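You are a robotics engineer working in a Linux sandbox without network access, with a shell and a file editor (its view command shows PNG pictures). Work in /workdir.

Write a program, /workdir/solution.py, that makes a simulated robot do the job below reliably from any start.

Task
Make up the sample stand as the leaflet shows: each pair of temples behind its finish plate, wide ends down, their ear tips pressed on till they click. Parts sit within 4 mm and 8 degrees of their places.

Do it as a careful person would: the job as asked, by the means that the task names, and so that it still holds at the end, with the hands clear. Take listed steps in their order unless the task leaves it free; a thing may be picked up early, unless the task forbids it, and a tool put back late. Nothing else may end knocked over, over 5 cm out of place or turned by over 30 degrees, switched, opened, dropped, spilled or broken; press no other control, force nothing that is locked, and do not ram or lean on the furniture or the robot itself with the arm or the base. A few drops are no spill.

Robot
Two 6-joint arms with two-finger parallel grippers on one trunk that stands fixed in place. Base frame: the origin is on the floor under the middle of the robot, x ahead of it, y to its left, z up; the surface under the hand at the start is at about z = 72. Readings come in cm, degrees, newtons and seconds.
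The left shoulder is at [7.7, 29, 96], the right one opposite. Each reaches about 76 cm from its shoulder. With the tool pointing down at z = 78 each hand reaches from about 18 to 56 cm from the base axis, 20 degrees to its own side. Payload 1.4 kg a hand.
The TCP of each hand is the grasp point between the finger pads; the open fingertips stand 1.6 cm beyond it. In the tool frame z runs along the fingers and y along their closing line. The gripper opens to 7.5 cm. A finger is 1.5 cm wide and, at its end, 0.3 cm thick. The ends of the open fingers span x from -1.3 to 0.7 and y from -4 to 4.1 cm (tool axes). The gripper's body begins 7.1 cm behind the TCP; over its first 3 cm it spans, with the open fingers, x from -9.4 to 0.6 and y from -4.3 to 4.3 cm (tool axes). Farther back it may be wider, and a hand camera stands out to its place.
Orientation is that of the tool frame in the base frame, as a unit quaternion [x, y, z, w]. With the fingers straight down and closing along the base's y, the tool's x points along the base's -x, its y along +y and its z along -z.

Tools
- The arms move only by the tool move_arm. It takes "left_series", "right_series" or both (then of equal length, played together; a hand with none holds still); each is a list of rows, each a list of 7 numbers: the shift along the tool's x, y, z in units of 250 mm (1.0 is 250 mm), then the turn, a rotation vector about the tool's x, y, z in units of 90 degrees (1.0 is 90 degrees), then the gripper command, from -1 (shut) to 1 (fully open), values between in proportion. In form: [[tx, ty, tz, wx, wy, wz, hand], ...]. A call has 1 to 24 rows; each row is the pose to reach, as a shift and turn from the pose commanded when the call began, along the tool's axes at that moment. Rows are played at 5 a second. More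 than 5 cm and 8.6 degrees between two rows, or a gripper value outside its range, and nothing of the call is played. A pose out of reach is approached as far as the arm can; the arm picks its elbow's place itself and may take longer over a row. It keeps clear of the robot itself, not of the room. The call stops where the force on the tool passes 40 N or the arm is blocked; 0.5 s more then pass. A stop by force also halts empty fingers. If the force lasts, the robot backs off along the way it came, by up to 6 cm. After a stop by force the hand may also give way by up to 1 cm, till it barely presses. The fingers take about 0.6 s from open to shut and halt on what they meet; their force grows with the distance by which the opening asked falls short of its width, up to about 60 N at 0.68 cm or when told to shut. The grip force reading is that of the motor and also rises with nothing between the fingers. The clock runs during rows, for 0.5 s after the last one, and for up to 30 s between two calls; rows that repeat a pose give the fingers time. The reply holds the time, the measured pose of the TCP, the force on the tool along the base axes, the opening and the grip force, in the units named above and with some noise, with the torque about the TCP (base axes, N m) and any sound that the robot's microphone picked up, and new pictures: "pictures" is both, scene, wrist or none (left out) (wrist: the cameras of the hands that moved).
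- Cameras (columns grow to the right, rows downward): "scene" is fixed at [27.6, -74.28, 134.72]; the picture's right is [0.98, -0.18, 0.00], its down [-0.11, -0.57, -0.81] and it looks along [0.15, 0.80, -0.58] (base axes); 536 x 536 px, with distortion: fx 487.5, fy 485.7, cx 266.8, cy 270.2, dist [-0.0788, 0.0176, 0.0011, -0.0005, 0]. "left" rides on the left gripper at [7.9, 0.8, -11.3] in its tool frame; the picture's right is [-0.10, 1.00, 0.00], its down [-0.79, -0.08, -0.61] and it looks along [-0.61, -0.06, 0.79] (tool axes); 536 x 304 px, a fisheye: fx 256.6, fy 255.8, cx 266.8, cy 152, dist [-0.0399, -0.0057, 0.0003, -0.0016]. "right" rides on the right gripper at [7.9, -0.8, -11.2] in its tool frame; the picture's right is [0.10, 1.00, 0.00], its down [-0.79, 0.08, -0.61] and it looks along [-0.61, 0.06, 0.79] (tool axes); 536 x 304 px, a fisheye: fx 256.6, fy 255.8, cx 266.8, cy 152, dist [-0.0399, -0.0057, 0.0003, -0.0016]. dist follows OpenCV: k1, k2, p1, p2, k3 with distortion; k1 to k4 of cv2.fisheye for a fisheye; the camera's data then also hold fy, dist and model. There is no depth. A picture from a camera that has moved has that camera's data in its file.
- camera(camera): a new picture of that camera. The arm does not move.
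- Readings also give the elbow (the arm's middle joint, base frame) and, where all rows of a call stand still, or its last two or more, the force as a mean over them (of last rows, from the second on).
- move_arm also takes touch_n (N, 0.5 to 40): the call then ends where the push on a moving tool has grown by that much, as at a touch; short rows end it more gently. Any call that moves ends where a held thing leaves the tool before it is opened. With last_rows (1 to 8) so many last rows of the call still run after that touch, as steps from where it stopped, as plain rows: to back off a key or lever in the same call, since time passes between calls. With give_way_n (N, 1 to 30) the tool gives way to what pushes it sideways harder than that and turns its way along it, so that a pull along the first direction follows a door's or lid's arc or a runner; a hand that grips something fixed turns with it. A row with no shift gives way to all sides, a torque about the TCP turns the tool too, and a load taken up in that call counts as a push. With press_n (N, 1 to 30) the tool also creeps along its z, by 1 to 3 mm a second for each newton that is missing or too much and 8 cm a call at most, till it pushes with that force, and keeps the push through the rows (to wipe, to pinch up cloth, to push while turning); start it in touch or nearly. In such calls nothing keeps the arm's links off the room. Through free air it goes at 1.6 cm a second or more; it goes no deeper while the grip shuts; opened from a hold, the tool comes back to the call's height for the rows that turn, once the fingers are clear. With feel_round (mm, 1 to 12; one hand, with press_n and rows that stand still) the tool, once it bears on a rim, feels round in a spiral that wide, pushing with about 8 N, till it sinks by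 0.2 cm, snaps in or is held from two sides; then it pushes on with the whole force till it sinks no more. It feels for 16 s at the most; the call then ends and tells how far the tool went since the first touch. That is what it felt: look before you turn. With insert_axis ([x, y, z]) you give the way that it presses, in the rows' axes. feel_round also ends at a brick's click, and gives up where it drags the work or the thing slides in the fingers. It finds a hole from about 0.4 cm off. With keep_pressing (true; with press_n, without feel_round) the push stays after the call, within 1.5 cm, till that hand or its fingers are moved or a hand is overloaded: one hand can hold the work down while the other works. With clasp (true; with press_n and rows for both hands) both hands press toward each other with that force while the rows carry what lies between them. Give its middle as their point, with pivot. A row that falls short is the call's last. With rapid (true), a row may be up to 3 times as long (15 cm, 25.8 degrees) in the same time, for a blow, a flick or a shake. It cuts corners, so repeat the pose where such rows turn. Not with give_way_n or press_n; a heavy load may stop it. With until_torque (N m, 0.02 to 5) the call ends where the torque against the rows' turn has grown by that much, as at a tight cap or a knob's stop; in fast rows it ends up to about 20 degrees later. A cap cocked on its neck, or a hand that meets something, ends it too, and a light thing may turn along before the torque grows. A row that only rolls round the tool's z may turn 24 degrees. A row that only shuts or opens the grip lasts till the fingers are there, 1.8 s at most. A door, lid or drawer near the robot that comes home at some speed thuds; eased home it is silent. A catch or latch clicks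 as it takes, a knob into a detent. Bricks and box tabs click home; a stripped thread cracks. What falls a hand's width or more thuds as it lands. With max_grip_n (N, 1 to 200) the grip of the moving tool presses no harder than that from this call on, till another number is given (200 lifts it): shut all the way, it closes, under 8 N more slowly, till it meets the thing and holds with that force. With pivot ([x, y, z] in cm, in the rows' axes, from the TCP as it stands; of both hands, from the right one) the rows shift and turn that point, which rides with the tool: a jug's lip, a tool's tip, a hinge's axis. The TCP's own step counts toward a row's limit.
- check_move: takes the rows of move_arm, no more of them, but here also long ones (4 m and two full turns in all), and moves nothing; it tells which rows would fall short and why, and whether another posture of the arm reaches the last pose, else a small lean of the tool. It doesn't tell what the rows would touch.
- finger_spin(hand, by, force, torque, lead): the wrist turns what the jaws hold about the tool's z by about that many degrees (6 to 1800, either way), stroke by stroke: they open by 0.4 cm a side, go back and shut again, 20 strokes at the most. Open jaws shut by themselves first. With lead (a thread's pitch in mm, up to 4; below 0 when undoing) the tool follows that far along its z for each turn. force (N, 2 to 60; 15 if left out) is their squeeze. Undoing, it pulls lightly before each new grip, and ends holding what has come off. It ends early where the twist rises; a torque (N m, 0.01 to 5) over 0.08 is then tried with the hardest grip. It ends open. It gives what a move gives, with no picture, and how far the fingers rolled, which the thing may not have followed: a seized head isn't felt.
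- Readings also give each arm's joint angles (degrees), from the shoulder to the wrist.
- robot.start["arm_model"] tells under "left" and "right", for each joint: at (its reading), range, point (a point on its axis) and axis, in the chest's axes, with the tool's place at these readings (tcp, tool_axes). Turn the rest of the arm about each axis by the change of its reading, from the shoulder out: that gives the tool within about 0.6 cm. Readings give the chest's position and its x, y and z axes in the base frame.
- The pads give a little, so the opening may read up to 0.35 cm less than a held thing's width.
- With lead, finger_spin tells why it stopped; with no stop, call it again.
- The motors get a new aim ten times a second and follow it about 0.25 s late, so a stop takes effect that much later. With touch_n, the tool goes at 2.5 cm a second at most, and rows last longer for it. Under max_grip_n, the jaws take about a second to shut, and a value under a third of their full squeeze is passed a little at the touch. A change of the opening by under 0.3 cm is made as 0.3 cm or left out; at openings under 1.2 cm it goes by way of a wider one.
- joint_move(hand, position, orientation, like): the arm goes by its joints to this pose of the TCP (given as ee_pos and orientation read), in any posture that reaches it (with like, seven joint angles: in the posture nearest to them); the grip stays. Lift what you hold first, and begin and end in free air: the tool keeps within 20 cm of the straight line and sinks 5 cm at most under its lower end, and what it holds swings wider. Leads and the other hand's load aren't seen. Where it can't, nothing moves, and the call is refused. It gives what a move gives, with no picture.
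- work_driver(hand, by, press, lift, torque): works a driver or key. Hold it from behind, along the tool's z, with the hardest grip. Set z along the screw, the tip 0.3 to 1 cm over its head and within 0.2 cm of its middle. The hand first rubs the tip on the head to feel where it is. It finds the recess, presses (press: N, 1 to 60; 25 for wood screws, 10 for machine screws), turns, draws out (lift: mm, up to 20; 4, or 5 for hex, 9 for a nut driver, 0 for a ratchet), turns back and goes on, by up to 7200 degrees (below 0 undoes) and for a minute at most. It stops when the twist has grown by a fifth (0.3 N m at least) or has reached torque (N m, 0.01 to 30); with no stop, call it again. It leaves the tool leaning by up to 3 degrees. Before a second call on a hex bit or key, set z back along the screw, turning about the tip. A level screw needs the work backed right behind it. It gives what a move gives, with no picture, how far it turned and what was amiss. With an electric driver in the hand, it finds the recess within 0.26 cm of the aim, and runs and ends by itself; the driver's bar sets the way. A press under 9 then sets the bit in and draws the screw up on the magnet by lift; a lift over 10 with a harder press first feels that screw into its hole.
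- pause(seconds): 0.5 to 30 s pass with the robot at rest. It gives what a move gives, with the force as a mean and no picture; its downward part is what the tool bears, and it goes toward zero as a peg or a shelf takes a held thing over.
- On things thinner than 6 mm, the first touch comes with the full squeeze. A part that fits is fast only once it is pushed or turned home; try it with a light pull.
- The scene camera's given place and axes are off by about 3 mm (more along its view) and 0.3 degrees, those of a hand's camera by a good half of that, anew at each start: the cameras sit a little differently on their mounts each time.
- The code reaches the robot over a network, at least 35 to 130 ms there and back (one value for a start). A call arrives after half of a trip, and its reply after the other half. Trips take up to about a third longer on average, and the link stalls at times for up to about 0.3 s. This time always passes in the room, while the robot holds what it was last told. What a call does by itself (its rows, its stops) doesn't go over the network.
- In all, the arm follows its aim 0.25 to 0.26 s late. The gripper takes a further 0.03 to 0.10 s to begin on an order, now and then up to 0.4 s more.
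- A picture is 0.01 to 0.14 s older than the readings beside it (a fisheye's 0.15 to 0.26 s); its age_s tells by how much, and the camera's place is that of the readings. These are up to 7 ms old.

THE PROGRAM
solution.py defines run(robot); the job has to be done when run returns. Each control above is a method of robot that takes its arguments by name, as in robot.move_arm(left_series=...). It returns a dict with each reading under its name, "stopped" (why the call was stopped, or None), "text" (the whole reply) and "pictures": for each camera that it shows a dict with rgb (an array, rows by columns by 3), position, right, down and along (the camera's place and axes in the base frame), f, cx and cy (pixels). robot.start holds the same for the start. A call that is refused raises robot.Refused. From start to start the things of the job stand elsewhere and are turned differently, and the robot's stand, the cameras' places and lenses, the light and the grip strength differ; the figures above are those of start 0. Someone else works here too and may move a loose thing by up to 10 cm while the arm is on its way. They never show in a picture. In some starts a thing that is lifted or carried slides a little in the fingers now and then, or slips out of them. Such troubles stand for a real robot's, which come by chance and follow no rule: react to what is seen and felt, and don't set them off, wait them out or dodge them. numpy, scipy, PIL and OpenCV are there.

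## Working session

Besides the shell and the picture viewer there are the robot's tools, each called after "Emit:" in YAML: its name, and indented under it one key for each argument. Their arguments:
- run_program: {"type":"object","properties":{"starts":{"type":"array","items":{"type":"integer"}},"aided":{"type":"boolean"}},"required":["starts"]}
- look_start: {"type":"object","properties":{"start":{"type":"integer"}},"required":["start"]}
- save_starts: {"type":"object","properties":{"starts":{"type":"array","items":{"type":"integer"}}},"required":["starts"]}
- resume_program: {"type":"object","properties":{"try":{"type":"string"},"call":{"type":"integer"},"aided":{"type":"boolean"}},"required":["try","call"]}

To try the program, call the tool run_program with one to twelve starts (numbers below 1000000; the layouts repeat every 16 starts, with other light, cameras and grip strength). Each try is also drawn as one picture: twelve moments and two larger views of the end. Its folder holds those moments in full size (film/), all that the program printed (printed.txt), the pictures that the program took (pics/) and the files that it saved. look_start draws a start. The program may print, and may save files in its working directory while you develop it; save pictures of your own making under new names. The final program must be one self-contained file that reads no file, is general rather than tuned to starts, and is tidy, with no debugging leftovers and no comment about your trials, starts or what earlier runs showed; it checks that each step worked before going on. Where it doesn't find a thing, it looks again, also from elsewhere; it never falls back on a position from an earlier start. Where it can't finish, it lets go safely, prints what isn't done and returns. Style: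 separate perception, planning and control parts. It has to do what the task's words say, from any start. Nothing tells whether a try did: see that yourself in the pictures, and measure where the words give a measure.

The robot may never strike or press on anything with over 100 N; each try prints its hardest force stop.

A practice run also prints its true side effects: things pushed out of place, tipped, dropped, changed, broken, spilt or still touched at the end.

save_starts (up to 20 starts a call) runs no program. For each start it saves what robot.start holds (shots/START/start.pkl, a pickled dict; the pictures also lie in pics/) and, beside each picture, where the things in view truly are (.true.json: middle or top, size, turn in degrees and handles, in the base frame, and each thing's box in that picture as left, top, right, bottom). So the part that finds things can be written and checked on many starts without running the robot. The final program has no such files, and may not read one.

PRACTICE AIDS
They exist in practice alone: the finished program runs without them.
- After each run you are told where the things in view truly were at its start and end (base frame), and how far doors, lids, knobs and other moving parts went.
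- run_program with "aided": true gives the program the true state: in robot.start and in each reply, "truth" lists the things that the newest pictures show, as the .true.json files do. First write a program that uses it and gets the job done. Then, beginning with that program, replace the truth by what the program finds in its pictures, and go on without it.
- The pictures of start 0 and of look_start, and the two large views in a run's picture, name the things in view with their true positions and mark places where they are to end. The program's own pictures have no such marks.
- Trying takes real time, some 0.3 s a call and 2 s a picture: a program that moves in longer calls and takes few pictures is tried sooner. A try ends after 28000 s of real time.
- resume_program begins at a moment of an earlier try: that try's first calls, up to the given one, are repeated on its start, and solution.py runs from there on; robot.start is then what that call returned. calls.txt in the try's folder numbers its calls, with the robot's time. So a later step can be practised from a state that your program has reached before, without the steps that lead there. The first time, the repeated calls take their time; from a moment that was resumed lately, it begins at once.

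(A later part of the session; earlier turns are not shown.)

```bash
cd /workdir; cat src/22_belief.py src/24_world.py
```

```text
# ======================================================================================
# Perception: where things are, and how sure that is
# ======================================================================================

def twists_at(place):
    """For a shift along and a turn about each axis of a pose: the shift of the base origin and the turn (radians)."""
    axes = place[:3, :3].T
    spins = np.radians(axes)
    return np.block([[axes, np.zeros((3, 3))], [np.cross(place[:3, 3], spins), spins]])


class Frame:
    """A pose relative to a parent, with six numbers in the belief for its error."""

    def __init__(self, belief, local, parent=None, shape=None, colour=None):
        self.local, self.parent, self.shape, self.colour = local, parent, shape, colour
        self.index = slice(6 * len(belief.frames), 6 * len(belief.frames) + 6)
        belief.frames.append(self)
        belief.covariance = np.pad(belief.covariance, (0, 6))

    @property
    def world(self):
        return self.local if self.parent is None else self.parent.world @ self.local

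    def correct(self, error):
        self.local = self.local @ pose(error[:3], turn(error[3:]))

    def twists(self):
        return twists_at(self.world)

    def lineage(self):
        return [self] + (self.parent.lineage() if self.parent else [])


class ToolFrame(Frame):
    """A hand's true pose: its reading, corrected by an offset at each joint."""

    def __init__(self, belief, side, base):
        super().__init__(belief, np.eye(4), base)
        self.side, self.offsets, self.joints, self.opening = side, np.zeros(6), np.zeros(6), 7.5

    def correct(self, error):
        self.offsets = self.offsets + error
        self.local = forward(self.side, self.joints + self.offsets)

    def twists(self):
        _, points, axes = chain(self.side, self.joints + self.offsets)
        spins = np.radians(axes)
        return np.hstack([np.cross(apply(self.parent.world, points), spins), spins])


class Support:
    """How well a picture bears out a frame's edges, from 0 to 1."""

    def __init__(self, view, votes):
        self.count, self.mean = len(votes), votes.mean()
        groups = [votes[view["lengthwise"] == way] for way in (True, False)]
        self.weakest = min([group.mean() for group in groups if len(group) >= 20], default=self.mean)


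class Belief:
    """All frames and the covariance of their errors, improved by fitting edges in pictures."""

    def __init__(self):
        self.frames = []
        self.covariance = np.zeros((0, 0))
        self.random = np.random.default_rng(0)

    def doubt(self, frame, spread):
        self.covariance[frame.index, frame.index] += np.diag(np.square(spread))

    def doubt_about(self, frame, place, spread):
        """Allows for shifts along and turns about the axes of another pose."""
        model = np.linalg.solve(twists_at(frame.world).T, twists_at(place).T) * spread
        self.covariance[frame.index, frame.index] += model @ model.T

    def forget(self, frame, spread):
        self.covariance[frame.index, :] = self.covariance[:, frame.index] = 0
        self.doubt(frame, spread)

    def correct(self, error):
        for frame in self.frames:
            frame.correct(error[frame.index])

    def snapshot(self):
        return self.covariance.copy(), [dict(vars(frame)) for frame in self.frames]

    def restore(self, snapshot):
        self.covariance = snapshot[0].copy()
        for frame, state in zip(self.frames, snapshot[1]):
            vars(frame).update(state)

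    def relative_twists(self, frame, reference):
        """How every error moves a frame against another one."""
        twists = np.zeros((len(self.covariance), 6))
        for sign, start in ((1, frame), (-1, reference)):
            for link in start.lineage() if start else []:
                twists[link.index] += sign * link.twists()
        return twists

    def sensitivity(self, frame, reference, points, directions):
        """How every error moves points of a frame along directions, against the reference."""
        return np.hstack([directions, np.cross(points, directions)]) @ self.relative_twists(frame, reference).T

    def observe(self, model, gaps, noise):
        """Takes in plain measurements: model @ error = gaps."""
        shared = self.covariance @ model.T
        gain = shared @ np.linalg.inv(model @ shared + np.diag(np.broadcast_to(noise, len(gaps)) ** 2))
        self.covariance -= gain @ shared.T
        self.correct(gain @ gaps)

    def reparent(self, frame, parent):
        """Keeps a frame where it is, but has it ride on another one from now on."""
        change = np.eye(len(self.covariance))
        change[frame.index] = np.linalg.solve(frame.twists().T, self.relative_twists(frame, parent).T)
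        self.covariance = change @ self.covariance @ change.T
        frame.local, frame.parent = inverse(parent.world) @ frame.world, parent

    def visible_edges(self, picture, camera, frame, screens):
        """A frame's edges in view: their pixels, normals, half widths, kinds and sensitivities."""
        eye, world = camera.world, frame.world
        edges = frame.shape.edges(apply(inverse(world), eye[:3, 3]))
        points = apply(world, edges["point"])
        shown = picture.inside(picture.project(apply(inverse(eye), points)), 5)
        for owner, place, solids, margin in screens:
            if shown.any() and not (owner is frame and isinstance(frame.shape, Rod)):
                local = apply(inverse(place), np.vstack([eye[:3, 3], points[shown]]))
                near = -0.02 if owner in (frame, frame.parent) else margin
                shown[shown] = ~np.any([solid.hides(local[0], local[1:], near) for solid in solids], 0)
        edges, points = edges[shown], points[shown]
        nudged = picture.project(apply(inverse(eye), points + 0.01 * np.vstack([np.zeros(3), np.eye(3)])[:, None]))
        pixels, slopes = nudged[0], np.moveaxis(nudged[1:] - nudged[0], 0, 2) / 0.01
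        along, outward = (np.einsum("nij,nj->ni", slopes, edges[key] @ world[:3, :3].T) for key in ("along", "outward"))
        normals = unit(along[:, ::-1] * (1, -1))
        across = (normals * outward).sum(1)
        normals *= np.where(across < 0, -1, 1)[:, None]
        half = edges["half"] * np.where(edges["kind"] == END, np.linalg.norm(along, axis=1), np.abs(across))
        model = self.sensitivity(frame, camera, points, np.einsum("ni,nij->nj", normals, slopes))
        density = np.clip(np.linalg.norm(along, axis=1) * 0.3 / 4, 0.02, 1)
        noise = np.where(edges["kind"] == END, 0.45, 0.9 / np.sqrt(density))
        return dict(pixels=pixels, normals=normals, half=half, kind=edges["kind"], model=model, noise=noise,
                    lengthwise=np.abs(edges["along"][:, 0]) > 0.7)

    def match(self, picture, camera, frames, screens, widest):
        """One round of edge search. Gives the error found, what it takes off the covariance, and the support."""
        views = [(frame, self.visible_edges(picture, camera, frame, screens)) for frame in frames]
        views = [(frame, view) for frame, view in views if len(view["kind"]) >= 4]
        if not views:
            return 0 * self.covariance[0], 0, {}
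        values, vectors = np.linalg.eigh(self.covariance)
        root = vectors * np.sqrt(np.maximum(values, 0))
        found = []
        for frame, view in views:
            reach = np.clip(2 + 3.5 * np.linalg.norm(view["model"] @ root, axis=1), 2.5, widest)
            found.append(edge_candidates(picture, view["pixels"], view["normals"], view["half"], view["kind"],
                                         frame.colour, reach))
        model, noise = (np.concatenate([view[key] for _, view in views]) for key in ("model", "noise"))
        shifts, worth = (np.vstack(column) for column in zip(*found))
        model = model @ root
        values, vectors = np.linalg.eigh(model.T @ model)
        basis = vectors[:, values > min(0.02, values[-1] / 2)][:, -24:]
        model, root = model @ basis, root @ basis
        z, weight, support = best_shift(model, shifts, worth, noise, self.random)
        identity = np.eye(len(z))
        gained = root @ (identity - np.linalg.inv(identity + (model.T * weight) @ model)) @ root.T
        parts = np.split(support, np.cumsum([len(view["kind"]) for _, view in views])[:-1])
        return root @ z, gained, {frame: Support(view, part) for (frame, view), part in zip(views, parts)}

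# ======================================================================================
# Perception: the things of the job
# ======================================================================================

TABLE = 72.0
FINISHES = ("gold", "nickel", "copper", "black")
TIP_FOR = dict(zip(FINISHES, ("brown", "blue", "green", "red")))
COLUMN = dict(zip(FINISHES, (-10.8, -3.6, 3.6, 10.8)))
ROW = 2.6
LOWER_TIER, UPPER_TIER = 2.8, 3.8
STAND_SIZE = (29.2, 10.4)
STAND_SHAPE = Prism([(-5.2, 0), (5.2, 0), (5.2, UPPER_TIER), (0, UPPER_TIER), (0, LOWER_TIER), (-5.2, LOWER_TIER)],
                    29.2, [[0, 1, 4, 5], [1, 2, 3, 4]])
LEAFLET_SHAPE = Prism([(0, 0), (15, 0), (15, 25.8)], 42.4, spacing=0.8, padding=1.2)
RACK_FLOOR = 1.2
TIP_DEPTH = 2.45
PAD = np.array([-0.3, 0, 0.5])
EIGHT_HOLES = list(itertools.product((-4.8, -1.6, 1.6, 4.8), (-2, 2)))


class Trouble(Exception):
    """A step did not work."""


class Gone(Trouble):
    """Fixtures are not where they were."""

    def __init__(self, fixtures):
        super().__init__(f"the {fixtures[0]} is not where it was")
        self.fixtures = fixtures


class Kind:
    """One kind of part and its rack. A part's frame is at the middle of its lower end."""

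    def __init__(self, name, shape, size, colours, rack, holes, play):
        self.name, self.shape, self.colours, self.holes, self.play = name, shape, colours, holes, play
        self.width, self.thickness, self.length = size
        self.rack_size = rack
        self.facings = [np.eye(4), HALF_TURN] if isinstance(shape, Rod) else [np.eye(4)]


TEMPLE = Kind("temple", Rod([(0, 0.3, 0.1), (6.2, 0.27, 0.1), (7.3, 0.19, 0.1), (10.2, 0.18, 0.1), (10.4, 0.07, 0.05)], 5),
              (0.6, 0.2, 10.4), 2 * FINISHES, (13.35, 8.05, 3.1), EIGHT_HOLES, (0.03, 0.03, 0.01, 1.5, 1.5, 2))
TIP = Kind("ear tip", Rod([(0, 0.37, 0.27), (2.4, 0.39, 0.28), (4.2, 0.5, 0.35), (4.8, 0.49, 0.35), (5.3, 0.35, 0.25),
                           (5.55, 0.12, 0.09)], 2.5),
           (1.0, 0.7, 5.6), 2 * tuple(TIP_FOR.values()), (13.4, 8.05, 2.45), EIGHT_HOLES, (0.02, 0.02, 0.01, 0.5, 0.5, 1))
PLATE = Kind("plate", block(4, 0.3, 3.2, 0.25), (4.0, 0.3, 3.2), FINISHES, (12.5, 8.05, 1.85),
             list(itertools.product((-2.7, 2.7), (-2, 2))), (0.02, 0.02, 0.01, 0.7, 0.1, 0.4))
KINDS = (TEMPLE, TIP, PLATE)


class Fixture(Frame):
    """A thing that stands on the table: the stand, a rack or the leaflet."""

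    def __init__(self, belief, name, shape, colour, kind=None):
        super().__init__(belief, np.eye(4), None, shape, colour)
        self.name, self.kind = name, kind
        self.found = self.known = False

    def __str__(self):
        return self.name


class Seat:
    """A place for a part: its pose when home, how far that lies below the mouth, and the colour that belongs there."""

    def __init__(self, kind, frame, position, depth, colour=None):
        self.kind, self.frame, self.local, self.depth, self.colour = kind, frame, pose(position), depth, colour

    @property
    def world(self):
        return self.frame.world @ self.local

    @property
    def fixture(self):
        return self.frame.lineage()[-1]


class Part(Frame):
    def __init__(self, belief, seat, colour):
        super().__init__(belief, seat.local, seat.frame, seat.kind.shape, colour)
        self.kind, self.seat = seat.kind, seat
        belief.doubt(self, self.kind.play)

    @property
    def found(self):
        return all(link.found for link in self.lineage() if isinstance(link, Fixture))

    def __str__(self):
        return f"{self.colour} {self.kind.name}"


@functools.cache
def solids_at(tenths):
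    return [Solid(piece) for piece in gripper_pieces(tenths / 10)]


def gripper_solids(opening):
    return solids_at(round(10 * opening))


class World:
    """What is known of the arms, the stand, the racks and the parts."""

    def __init__(self):
        self.belief = belief = Belief()
        self.tools, self.cameras, self.greys, self.seen_from = {}, {}, {}, {}
        for side in SIDES:
            tool = self.tools[side] = ToolFrame(belief, side, Frame(belief, np.eye(4)))
            tool.shape = OpenFingers()
            self.cameras[side] = Frame(belief, CAMERA_MOUNT[side], tool)
            belief.doubt(tool.parent, (2, 0.7, 1, 0, 0, 0))
            belief.doubt(tool, (0.8, 1.3, 1.3, 3.5, 1.5, 2.3))
            belief.doubt(self.cameras[side], [0.16] * 6)
        for tool in self.tools.values():
            self.read_joints(tool.side, np.array([5, 25, 85, 70, 90, 0.0]))
            tcp = np.tile(tool.world[:3, 3], (3, 1))
            belief.observe(belief.sensitivity(tool, None, tcp, np.eye(3)), np.zeros(3), 0.6)
        self.stand = Fixture(belief, "stand", STAND_SHAPE, "tan")
        self.leaflet = Fixture(belief, "leaflet", LEAFLET_SHAPE, "white")
        self.racks = {kind: Fixture(belief, kind.name + " rack", block(*kind.rack_size), "grey", kind) for kind in KINDS}
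        self.fixtures = [self.stand, *self.racks.values(), self.leaflet]
        self.seats = [Seat(kind, rack, (x, y, RACK_FLOOR), kind.rack_size[2] - RACK_FLOOR)
                      for kind, rack in self.racks.items() for x, y in kind.holes]
        colours = itertools.chain(*(kind.colours for kind in KINDS))
        self.parts = [Part(belief, seat, colour) for seat, colour in zip(self.seats, colours)]
        for finish, x in COLUMN.items():
            self.seats += [Seat(TEMPLE, self.stand, (x + offset, ROW, 2.0), UPPER_TIER - 2.0, finish) for offset in (-1.6, 1.6)]
            self.seats.append(Seat(PLATE, self.stand, (x, -ROW, 2.0), LOWER_TIER - 2.0, finish))

    @property
    def things(self):
        """The fixtures and parts whose places are known."""
        return [thing for thing in self.fixtures + self.parts if thing.found]

    def part_in(self, seat):
        return next((part for part in self.parts if part.seat is seat), None)

    def contents(self, fixture):
        return [part for part in self.parts if fixture in part.lineage()]

    def read_joints(self, side, joints):
        self.tools[side].joints = joints
        self.tools[side].correct(np.zeros(6))

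    def joints_to(self, side, place):
        """The joint readings at which the tool truly has this pose, or None."""
        tool = self.tools[side]
        joints = joints_for(side, inverse(tool.parent.world) @ place)
        return None if joints is None else joints - tool.offsets

    def tool_at(self, side, joints):
        tool = self.tools[side]
        return tool.parent.world @ forward(side, joints + tool.offsets)

    def screens(self, camera):
        """Everything that can hide an edge: owner, pose, solids and margin."""
        screens = [(thing, thing.world, thing.shape.solids, 0.08) for thing in self.things]
        for side, tool in self.tools.items():
            own = side == camera
            screens.append((tool, tool.world, gripper_solids(tool.opening)[:7 if own else None], 0.12 if own else 0.4))
        return screens

    def pixels(self, picture, points):
        return picture.project(apply(inverse(self.cameras[picture.name].world), points))

    def in_sight(self, picture, points, margin, but=()):
        """Which points the picture shows, if anything but the given owners can hide them."""
        shown = picture.inside(self.pixels(picture, points))
        for owner, place, solids, _ in self.screens(picture.name):
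            if owner not in but:
                local = apply(inverse(place), np.vstack([self.cameras[picture.name].world[:3, 3], points[shown]]))
                shown[shown] = ~np.any([solid.hides(local[0], local[1:], margin) for solid in solids], 0)
        return shown

    def colours_at(self, picture, points):
        return picture.at(self.pixels(picture, points)[:, None])[:, 0] if len(points) else np.zeros((0, 3))

    def balance(self, picture):
        """Takes the table's grey as the measure of the picture's colours."""
        points = np.array(list(itertools.product(np.arange(32, 72, 1.5), np.arange(-30, 33, 1.5), [TABLE])))
        picture.grey = self.greys.get(picture.name, picture.grey)
        colours = self.colours_at(picture, points[self.in_sight(picture, points, 0.4)])
        greyish = colours[(np.abs(colours) < (0.5, 0.12, 0.12)).all(1)]
        if len(greyish) > 15:
            picture.grey = self.greys[picture.name] = picture.grey + np.median(greyish, 0)

    def receive(self, side, data):
        """Makes a picture ready for fitting, and allows for the arms' travel since the last one."""
        picture = Picture(side, data)
        self.read_joints(side, joints_for(side, picture.stated_pose @ inverse(CAMERA_MOUNT[side])))
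        for tool in self.tools.values():
            travel = np.abs(tool.joints - self.seen_from.get(tool.side, tool.joints)).max()
            self.seen_from[tool.side] = tool.joints
            self.belief.doubt(tool, [min(0.03 + min(0.2 * travel, 0.04) + 0.008 * travel, 0.3)] * 6)
            self.belief.doubt(tool.parent, [min(0.01 + 0.003 * travel, 0.12)] * 3 + [0] * 3)
        self.balance(picture)
        return picture

    def fit(self, picture, frames, widths=(22, 5), screens=None):
        """Fits frames to a picture. Gives the support for each one in view."""
        gained, support = 0, {}
        for widest in widths:
            error, gained, support = self.belief.match(picture, self.cameras[picture.name], frames,
                                                       self.screens(picture.name) if screens is None else screens, widest)
            self.belief.correct(error)
        self.belief.covariance -= gained
        return support

    def calibrate_mount(self, picture):
        """Finds how the camera sits on its hand from the open fingers."""
        self.fit(picture, [self.tools[picture.name]], (12, 3), [])

    def landmarks(self):
        """The stand, the racks, and the parts that stand in them without much play."""
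        fixtures = [fixture for fixture in self.fixtures if fixture.found and fixture is not self.leaflet]
        return fixtures + [part for part in self.parts if part.kind is not TEMPLE and part.parent in fixtures and part.parent.known]

    def track(self, picture, subjects=(), widths=(22, 5)):
        """Fits landmarks and subjects to a picture and gives their support.

        Where a fixture near by is not borne out, nothing is taken from the picture.
        """
        before = self.belief.snapshot()
        support = self.fit(picture, list(dict.fromkeys([*self.landmarks(), *subjects])), widths)
        eye = self.cameras[picture.name].world[:3, 3]
        gone = [fixture for fixture in self.fixtures if fixture in support and support[fixture].count > 90
                and support[fixture].mean < 0.17 and np.linalg.norm(fixture.world[:3, 3] - eye) < 35]
        if gone:
            self.belief.restore(before)
            raise Gone(gone)
        return support

    def loosen(self, fixture):
        """Allows for a fixture having been nudged."""
        self.belief.doubt(fixture, (0.06, 0.06, 0, 0, 0, 0.2))

    def take_into(self, part, tool):
        """Has a part ride with a hand, midway between the fingers that have shut on it."""
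        self.belief.doubt(part, part.kind.play)
        self.belief.reparent(part, tool)
        part.seat = None
        self.centre_between_fingers(part)

    def centre_between_fingers(self, part):
        tool = part.parent
        point = apply(part.world, [apply(inverse(part.local), PAD)[2] * Z])
        gap = -apply(inverse(tool.world), point)[:, 1]
        self.belief.observe(self.belief.sensitivity(part, tool, point, tool.world[None, :3, 1]), gap, 0.05)

    def rest_on(self, part, seat):
        """Takes in that a held part's foot has come down on the rim of a seat."""
        foot = part.world[None, :3, 3]
        gap = seat.depth - 0.03 - apply(inverse(seat.world), foot)[:, 2]
        self.belief.observe(self.belief.sensitivity(part, seat.frame, foot, Z[None]), gap, 0.06)

    def settle_into(self, part, seat):
        """Takes a part to stand in a seat from now on, leaning as it was last seen."""
        rotation = seat.frame.world[:3, :3].T @ part.world[:3, :3]
        lean = turn_of(rotation @ about(2, 180 * (rotation[0, 0] < 0)))
        limit = 2 * np.array(part.kind.play[3:])
        part.local, part.parent, part.seat = seat.local @ pose(rotation=turn(np.clip(lean, -limit, limit))), seat.frame, seat
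        self.belief.forget(part, part.kind.play)
```

```bash
cd /workdir; cat src/26_search.py src/30_planning.py
```

```text
# ======================================================================================
# Perception: searching the table
# ======================================================================================

CELL = 0.35
TABLE_GRID = np.stack(np.meshgrid(np.arange(12, 100, CELL), np.arange(-48, 54, CELL), [TABLE], indexing="ij"), -1)[:, :, 0]


class TopView:
    """A picture laid out over the table, at any height."""

    def __init__(self, world, picture, sought):
        self.world, self.picture = world, picture
        clear = np.ones(picture.rgb.shape[:2], np.uint8)
        back = inverse(world.cameras[picture.name].world)
        for owner, place, solids, _ in world.screens(picture.name):
            for solid in [] if owner is sought or owner in world.parts else solids:
                points = apply(back @ place, solid.filling)
                ahead = points[unit(points)[:, 2] > 0.3]
                if len(ahead):
                    cv2.fillConvexPoly(clear, cv2.convexHull(picture.project(ahead).astype(np.int32)), 0)
        self.clear = cv2.erode(clear, np.ones((3, 3)))

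    def evidence(self, height, measure):
        """A measure of the colours seen at a height; not a number where they are hidden."""
        pixels = self.world.pixels(self.picture, TABLE_GRID + height * Z).astype(np.float32)
        shown = self.picture.inside(pixels) & (cv2.remap(self.clear, pixels, None, cv2.INTER_NEAREST) > 0)
        return np.where(shown, measure(self.picture.at(pixels)), np.nan).astype(np.float32)

    def colour(self, height, name):
        return self.evidence(height, lambda colours: likeness(colours, name))


def patch(length, depth, y=0):
    """Points that fill a rectangle."""
    return np.reshape(np.stack(np.meshgrid(np.arange(-length / 2, length / 2 + 0.01, CELL / 2),
                                           y + np.arange(-depth / 2, depth / 2 + 0.01, CELL / 2)), -1), (-1, 2))


def border(length, depth, width):
    """Points around a rectangle."""
    points = patch(length + 2 * width, depth + 2 * width)
    return points[(np.abs(points) > (length / 2 + 0.2, depth / 2 + 0.2)).any(1)]


def stand_clues(view):
    """Clues are a map of evidence, points of the thing at which to take its mean, and a weight."""
    tan = np.minimum(view.colour(0.4, "tan"), view.colour(LOWER_TIER, "tan"))
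    return [(np.nan_to_num(tan, nan=0.4), patch(*STAND_SIZE), 1), (np.nan_to_num(tan), border(*STAND_SIZE, 2), -1)]


def leaflet_clues(view):
    clues = []
    for height in (1.0, 7.0):
        white = np.nan_to_num(view.colour(height, "white"), nan=0.3)
        clues += [(white, patch(41, 1.2, 0.58 * height), 0.5), (white, patch(46, 1, 0.58 * height)[[0, 4, -5, -1]], -0.15)]
    return clues + [(np.nan_to_num(view.colour(0, "grey")) - np.nan_to_num(view.colour(0, "white")), patch(42, 1.5, -1.3), 0.4)]


def rack_clues(view, kind, parts):
    length, depth, height = kind.rack_size
    light = np.nan_to_num(view.evidence(height, lambda c: np.clip(c[..., 0], -0.1, 0.3) / 0.3 * likeness(c, "grey")))
    clues = [(light, patch(length, depth), 0.4), (light, border(length, depth, 1.2), -0.4)]
    heights = np.linspace(height + 0.7, min(RACK_FLOOR + kind.length - 0.4, 8), 5)
    columns = []
    for name in set(kind.colours):
        column = np.mean([np.nan_to_num(view.colour(z, name)) for z in heights], 0)
        columns.append(cv2.dilate(column - cv2.blur(column, (9, 9)), np.ones((3, 3) if kind is TEMPLE else (1, 1))))
    footprint = patch(kind.width - 0.6, 0) if kind is PLATE else np.zeros((1, 2))
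    if parts:
        clues.append((np.max(columns, 0), np.vstack([footprint + part.seat.local[:2, 3] for part in parts]),
                      1.5 * len(parts) / len(kind.holes)))
    return clues


def best_places(clues, headings, count):
    """The likeliest poses on the table."""
    best, heading_of = np.full(TABLE_GRID.shape[:2], -np.inf), np.zeros(TABLE_GRID.shape[:2])
    for angle in headings:
        score = 0
        for evidence, points, weight in clues:
            cells = np.round(points @ about(2, angle)[:2, :2].T / CELL).astype(int)
            reach = np.abs(cells).max(0)
            kernel = np.zeros(2 * reach + 1, np.float32)
            np.add.at(kernel, tuple((cells + reach).T), weight / len(cells))
            score = score + cv2.filter2D(evidence, -1, kernel, borderType=cv2.BORDER_CONSTANT)
        heading_of[score > best] = angle
        best = np.maximum(best, score)
    places = []
    for _ in range(count):
        cell = np.unravel_index(np.argmax(best), best.shape)
        places.append(pose(TABLE_GRID[cell], about(2, heading_of[cell])))
        best[np.linalg.norm(TABLE_GRID - TABLE_GRID[cell], axis=2) < 1.8] = -np.inf
    return places


def candidates(world, picture, fixture):
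    """Poses that a fixture may have, going by the colours in one picture."""
    view = TopView(world, picture, fixture)
    if fixture is world.leaflet:
        return best_places(leaflet_clues(view), range(-135, -44, 3), 2)
    clues = stand_clues(view) if fixture is world.stand else rack_clues(view, fixture.kind, world.contents(fixture))
    places = best_places(clues, range(-180, 0, 3), 1 if fixture is world.stand else 3)
    if fixture is world.stand and not fixture.known:
        return places + [place @ HALF_TURN for place in places]
    if fixture.known:
        return [place if place[:3, 0] @ fixture.world[:3, 0] > 0 else place @ HALF_TURN for place in places]
    return places


def colour_fit(world, picture, part):
    """How well each of its kind's colours fits a part in its rack; None if it is hidden."""
    kind = part.kind
    heights = np.linspace(part.seat.depth + 0.35, min(part.seat.depth + 4, kind.length - 0.2), 12)
    spread = (-1.7, 0, 1.7) if kind is PLATE else (0,)
    points = apply(part.world, [(x, 0, z) for x in spread for z in heights])
    points = points[world.in_sight(picture, points, 0.03, [part])]
    if len(points) < 4:
        return None
    colours = world.colours_at(picture, points)
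    return {name: likeness(colours, name).mean() for name in kind.colours}


def name_colours(world, picture, rack):
    """Deals out the colours among the parts in a rack so that they fit best."""
    parts = world.contents(rack)
    names = [part.colour for part in parts]
    fits = [colour_fit(world, picture, part) or dict.fromkeys(names, 0.1) for part in parts]
    table = np.reshape([[fit[name] for name in names] for fit in fits], (len(parts), len(parts)))
    for part, index in zip(parts, linear_sum_assignment(table, maximize=True)[1]):
        part.colour = names[index]


def colour_agreement(world, picture, rack):
    """For each part in view in a rack, how well its colour fits."""
    fits = [(part, colour_fit(world, picture, part)) for part in world.contents(rack)]
    return [fit[part.colour] for part, fit in fits if fit]


def slot_darkness(world, picture):
    """How much darker the stand is at its plate slots than at the same places on the other tier."""
    shades = []
    for y, z in ((-ROW, LOWER_TIER), (ROW, UPPER_TIER)):
        points = apply(world.stand.world, [(x + step, y, z) for x in COLUMN.values() for step in (-0.7, 0, 0.7)])
        points = points[world.in_sight(picture, points, 0.03, [world.stand])]
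        across = [world.colours_at(picture, points + step * world.stand.world[:3, 1])[:, 0] for step in np.arange(-0.6, 0.7, 0.15)]
        shades.append(np.mean(np.max(across, 0) - np.min(across, 0)) if len(points) else 0)
    return shades[0] - shades[1]


def fit_from(world, picture, fixture, place):
    """Takes a fixture to be seen at about this pose and fits it. Gives its support."""
    belief, camera = world.belief, world.cameras[picture.name]
    if not fixture.found:
        fixture.local, fixture.found = place, True
        belief.forget(fixture, (8, 8, 0, 0, 0, 15))
    half = fixture.shape.solids[0].points[:, 0].max()
    ends = np.repeat([(-half, 0, 0), (half, 0, 0)], 2, 0)
    sight = unit(apply(place, ends[::2]) - camera.world[:3, 3])
    level = unit(np.cross(sight, Z))
    across = np.stack([level, np.cross(sight, level)], 1).reshape(4, 3)
    gaps = ((apply(place, ends) - apply(fixture.world, ends)) * across).sum(1)
    belief.observe(belief.sensitivity(fixture, camera, apply(fixture.world, ends), across), gaps, 0.3 + 0.07 * half)
    return world.fit(picture, [fixture], (30, 10, 3)).get(fixture)


def conviction(world, picture, fixture, support):
    """How well a fitted fixture agrees with the picture; from 1 on it counts as found."""
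    if fixture is world.leaflet:
        return min(support.mean / 0.6, support.count / 55)
    if fixture is world.stand:
        shown = support.mean > 0.5 and support.count > 200
        return shown * (support.mean / 0.5 if fixture.known else slot_darkness(world, picture) / 0.15)
    if not fixture.known:
        name_colours(world, picture, fixture)
    colours = np.mean(colour_agreement(world, picture, fixture) or [0 if world.contents(fixture) else 0.7])
    return (support.count > 100 and colours >= 0.7) * support.mean * colours / 0.33


def locate(world, picture, fixture):
    """Searches a picture for a fixture. Tells whether it was found."""
    belief = world.belief
    before = best = belief.snapshot()
    bar = 1
    for place in candidates(world, picture, fixture):
        support = fit_from(world, picture, fixture, place)
        score = conviction(world, picture, fixture, support) if support else 0
        if score > bar:
            best, bar = belief.snapshot(), score
        belief.restore(before)
    belief.restore(best)
    return bar > 1
# ======================================================================================
# Planning
# ======================================================================================

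ARM_MARGIN = 2.5
ABOVE_ALL = 87.5
GRASP_DEPTHS = {TEMPLE: (2.6, 4.2, 5.2), TIP: (2.2,), PLATE: (1.15,)}
STOPOVER_COST = 4
PARK = {side: np.array([-45, 18, 83, 78, 90, 0.0]) for side in SIDES}


def link_spheres(world, side, joints):
    """The links from the elbow to the wrist, as centres and radii."""
    tool = world.tools[side]
    points = apply(tool.parent.world, chain(side, joints + tool.offsets)[1])
    centres = np.vstack([np.linspace(points[2], points[3], 7), points[4]])
    return np.column_stack([centres, np.full(len(centres), 4.2)])


class Room:
    """The obstacles for one arm; with alone, the other arm is taken to be out of the way."""

    def __init__(self, world, side, without=(), alone=False):
        self.world, self.side = world, side
        self.floor = TABLE if all(fixture.found for fixture in (world.stand, *world.racks.values())) else ABOVE_ALL
        things = [(frame.shape, frame.world) for frame in world.things
                  if frame not in without and frame.parent is not world.tools[side]]
        self.points = np.vstack([np.column_stack([apply(place, shape.spheres[:, :3]), shape.spheres[:, 3]])
                                 for shape, place in things] + [np.zeros((0, 4))])
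        self.solids = [(solid, inverse(place)) for shape, place in things for solid in shape.solids]
        if not alone:
            other = world.tools[OTHER[side]]
            hand = apply(other.world, np.vstack([solid.filling for solid in gripper_solids(other.opening)]))
            spheres = np.vstack([link_spheres(world, other.side, other.joints), np.pad(hand, ((0, 0), (0, 1)))])
            self.points = np.vstack([self.points, spheres + (0, 0, 0, ARM_MARGIN)])
            self.solids += [(solid, inverse(other.world)) for solid in gripper_solids(other.opening)]

    def hand_clearance(self, place, opening, limit=2.5):
        """The gap between the gripper and anything else, up to a limit."""
        local = apply(inverse(place), self.points[:, :3])
        gap = limit
        for solid in gripper_solids(opening):
            reach = gap + self.points[:, 3:]
            near = ((local > solid.points.min(0) - reach) & (local < solid.points.max(0) + reach)).all(1)
            gap = min(gap, apply(place, solid.points)[:, 2].min() - self.floor,
                      np.min(solid.distance(local[near]) - self.points[near, 3], initial=limit))
        return gap

    def load_clearance(self, shape, place):
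        points = apply(place, shape.spheres[:, :3])
        gaps = [solid.distance(apply(back, points)) for solid, back in self.solids] + [points[:, 2] - self.floor]
        return (np.min(gaps, 0) - shape.spheres[:, 3]).min()

    def clearance(self, joints, opening, load=None):
        place = self.world.tool_at(self.side, joints)
        links = link_spheres(self.world, self.side, joints)
        gaps = cdist(links[:, :3], self.points[:, :3]) - links[:, 3:] - self.points[:, 3]
        gap = min(self.hand_clearance(place, opening), np.min(gaps, initial=np.inf), (links[:, 2] - links[:, 3]).min() - self.floor)
        if load:
            gap = min(gap, self.load_clearance(load.shape, place @ load.local))
        return gap


class Grasp:
    """How a hand holds a part: the tool's pose in the part's frame, and the opening on the way to it.

    The depth is how far the fingers' ends lie below the part's top.
    """

    def __init__(self, kind, side, yaw, pitch, depth):
        self.side, self.yaw, self.pitch, self.depth = side, yaw, pitch, depth
        by_edges = yaw % 180 == 90
        rotation = about(2, yaw) @ about(1, -pitch) @ POINTING_DOWN
        self.tool = pose(-rotation @ PAD, rotation)
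        finger_end = apply(self.tool, [(0.6, 0, 1.6), (-0.55, 0, 1.6), (-1.5, 0, 0.7)])[:, 2].min()
        self.tool = raised(self.tool, kind.length - depth - finger_end)
        self.span = kind.width if by_edges else kind.thickness
        if kind is TEMPLE and by_edges:
            self.span = 2 * np.interp(kind.length - depth, *kind.shape.sections.T[:2])
        self.opening = self.span + (0.8 if kind is PLATE and by_edges else 1.3)
        sight = apply(inverse(self.tool), -0.5 * Z) - CAMERA_MOUNT[side][:3, 3]
        out_of_view = max(9 - np.degrees(np.arctan2(-sight[0], sight[2])), 0)
        self.cost = (((pitch - 15) / 40) ** 2 + 0.15 * (GRASP_DEPTHS[kind][-1] - depth) + 0.4 * out_of_view
                     + 0.8 * (kind is TEMPLE and not by_edges))

    def __str__(self):
        return f"{self.side} hand, yaw {self.yaw}, pitch {self.pitch}, depth {self.depth}"


@functools.cache
def grasps_of(kind):
    return [Grasp(kind, *choice) for choice in itertools.product(SIDES, (0, 90, 180, 270), range(-40, 76, 4), GRASP_DEPTHS[kind])]


def stance_cost(room, place, grasp, strictness=1):
    """How awkward it is to come down to this pose of the tool and work there; inf if it can't be done."""
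    rise = max(grasp.depth + 1.2, 4)
    joints = [room.world.joints_to(room.side, raised(place, height)) for height in (0, rise)]
    spare = min(joint_room(q) for q in joints)
    if spare < 3.5 * strictness:
        return np.inf
    gap = 2.5
    for height, opening in itertools.product(np.linspace(0, rise, 4), (grasp.opening, grasp.span)):
        gap = room.hand_clearance(raised(place, height), opening, gap)
        if gap <= 0.15 * strictness:
            return np.inf
    return 6 / spare + 0.6 / gap + 8 / (joints[0][2] - 20)


class Transfers:
    """What it costs to take one part from seat to seat, with each grasp of its kind."""

    def __init__(self, world, part):
        self.world, self.part, self.grasps = world, part, grasps_of(part.kind)
        self.rooms = {side: Room(world, side, [part], alone=True) for side in SIDES}
        self.stance = functools.cache(self.stance)

    def stance(self, seat, turned, grasp):
        place = self.part.world if seat is self.part.seat else seat.world
        return stance_cost(self.rooms[grasp.side], place @ self.part.kind.facings[turned] @ grasp.tool, grasp)

    def between(self, origin, seat):
        """Grasps that work at both seats, each with its cost."""
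        options = [(grasp.cost + self.stance(origin, 0, grasp)
                    + min(self.stance(seat, turned, grasp) for turned in range(len(self.part.kind.facings))), grasp)
                   for grasp in self.grasps if self.stance(origin, 0, grasp) < np.inf]
        return [option for option in options if option[0] < np.inf]

    def stopovers(self, seat):
        """Free seats in which the part could be gripped anew, each with the cost of going on to the seat."""
        free = [other for other in self.world.seats
                if other.kind is seat.kind and other is not seat and not self.world.part_in(other)]
        return [(other, STOPOVER_COST + min(cost for cost, _ in options))
                for other in free for options in [self.between(other, seat)] if options]


def picks_for(world, seat):
    """Ways to fetch a part for a seat, best first: cost, part and grasp."""
    tables = [Transfers(world, part) for part in world.parts
              if part.kind is seat.kind and part.colour == seat.colour != part.seat.colour]
    picks = [(cost, table.part, grasp) for table in tables for cost, grasp in table.between(table.part.seat, seat)]
    if min((pick[0] for pick in picks), default=np.inf) > STOPOVER_COST + 4:
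        picks += [(cost + onward, table.part, grasp) for table in tables for other, onward in table.stopovers(seat)
                  for cost, grasp in table.between(table.part.seat, other)]
    return sorted(picks, key=lambda pick: pick[0])


def destination(world, part, grasp, seat):
    """Where and facing which way to put a held part: in its seat, else where it can be gripped anew; or None."""
    room = Room(world, grasp.side, alone=True)

    def best(options):
        ways = [(onward + stance_cost(room, other.world @ facing @ inverse(part.local), grasp, 0.5), other, facing)
                for other, onward in options for facing in part.kind.facings]
        return min((way for way in ways if way[0] < np.inf), key=lambda way: way[0], default=None)

    way = best([(seat, 0)]) or best(Transfers(world, part).stopovers(seat))
    return way and way[1:]


def line_to(world, side, start, end, spacing=1.0):
    """Joint angles along a straight move of the tool, or None if it leaves the arm's reach."""
    shift, spin = end[:3, 3] - start[:3, 3], turn_of(end @ inverse(start))
    count = int(np.ceil(max(np.linalg.norm(shift) / spacing, np.linalg.norm(spin) / 5, 1)))
    path = [world.joints_to(side, pose(start[:3, 3] + share * shift, turn(share * spin) @ start[:3, :3]))
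            for share in np.arange(1, count + 1) / count]
    return path if min(joint_room(q) for q in path) > 0.5 else None


def route(room, start, goal, opening, load=None):
    """Legs of joint way points from start to goal that keep clear of everything, or None."""
    world, side = room.world, room.side
    ends = [(world.tool_at(side, q)[:3, 3], room.clearance(q, opening, load)) for q in (start, goal)]

    def wanted(joints):
        point = world.tool_at(side, joints)[:3, 3]
        return min(2.2, *(gap - 0.15 + 0.22 * max(np.linalg.norm(point - end) - 1.5, 0) for end, gap in ends))

    def free(a, b):
        shares = np.linspace(0, 1, 2 + int(np.abs(b - a).max() / 1.5))[1:]
        steps = [a + share * (b - a) for share in shares]
        return all(room.clearance(q, opening, load) >= wanted(q) for q in steps[::6] + steps)

    def rises(joints, gap):
        """Ways up from an end, which draw back toward the shoulder where the arm has to."""
        ways = [[joints]]
        for _ in range(14):
            for retreat, lean in itertools.product((0, 0.5, 1.2), (0, 3)):
                place = raised(world.tool_at(side, ways[-1][-1]), 1.5)
                inward = unit((shoulder(side) - place[:3, 3]) * (1, 1, 0))
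                step = world.joints_to(side, pose(place[:3, 3] + retreat * inward, turn(lean * np.cross(Z, inward)) @ place[:3, :3]))
                if joint_room(step) > min(4, joint_room(joints)) and room.clearance(step, opening, load) > min(gap - 0.3, 1.5):
                    ways.append(ways[-1] + [step])
                    break
        return ways[::-2]

    if free(start, goal):
        return [[goal]]
    pairs = sorted(itertools.product(rises(start, ends[0][1]), rises(goal, ends[1][1])), key=lambda pair: len(pair[0] + pair[1]))
    for up, down in pairs:
        if free(up[-1], down[-1]):
            return [leg for leg in (up[1:], down[-1:], down[-2::-1]) if leg]
    random = np.random.default_rng(0)
    for _ in range(150):
        up, down = pairs[random.integers(len(pairs))]
        middle = (up[-1] + down[-1]) / 2 + random.normal((0, -12, 0, 0, 0, 0), 14)
        if joint_room(middle) > 2 and free(up[-1], middle) and free(middle, down[-1]):
            return [leg for leg in (up[1:], [middle], down[-1:], down[-2::-1]) if leg]
    return None


def viewpoint(room, target, distance, swing=0):
    """Joint angles from which the hand's camera has the target in the clear part of its picture, or None."""
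    offset = target - shoulder(room.side)
    for pitch in range(0, 75, 3):
        rotation = about(2, np.degrees(np.arctan2(offset[1], offset[0])) + swing) @ about(1, -pitch) @ POINTING_DOWN
        eye = target - distance * rotation @ about(1, -24) @ Z
        joints = room.world.joints_to(room.side, pose(eye - rotation @ CAMERA_MOUNT[room.side][:3, 3], rotation))
        if joint_room(joints) > 5 and room.clearance(joints, 7.5) > 2.4:
            return joints
    return None


def vantage(room, points, subjects, rival):
    """Joint angles from which the hand's camera sees points clear of all but the subjects, or None.

    The view should cross the one from the rival eye, so that the two together tell depth.
    """
    world, target = room.world, points.mean(0)
    options = []
    for azimuth, elevation, distance in itertools.product(range(-180, 180, 6), (18, 28, 38, 50), (21, 26, 32, 39)):
        rotation = about(2, azimuth) @ about(1, elevation - 62) @ POINTING_DOWN
        sight = rotation @ about(1, -28) @ Z
        eye = target - distance * sight
        joints = world.joints_to(room.side, pose(eye - rotation @ CAMERA_MOUNT[room.side][:3, 3], rotation))
        if joint_room(joints) > 5 and joints[2] > 38:
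            crossing = abs(np.cross(unit(sight * (1, 1, 0)), unit((target - rival) * (1, 1, 0)))[2])
            travel = np.abs(joints - world.tools[room.side].joints).max()
            options.append((distance / 25 / np.clip(crossing, 0.01, 0.87) + elevation / 150 + travel / 250, eye, joints))
    screens = [(inverse(place), solids, owner) for owner, place, solids, _ in world.screens(room.side)
               if owner not in subjects and owner is not world.tools[room.side]]

    def hidden(eye):
        beyond = points + 8 * unit(points - eye)
        return sum(np.any([solid.hides(apply(back, eye), apply(back, beyond if slim else points), 0.25 * slim)
                           for solid in solids], 0)
                   for back, solids, owner in screens for slim in [isinstance(owner.shape, Rod)]).astype(bool).mean()

    best, least = None, np.inf
    for cost, eye, joints in sorted(options, key=lambda option: option[0]):
        if cost >= least:
            break
        if room.clearance(joints, 7.5) > 2.4:
            cost += 4 * hidden(eye)
            if cost < least:
                best, least = joints, cost
    return best
```

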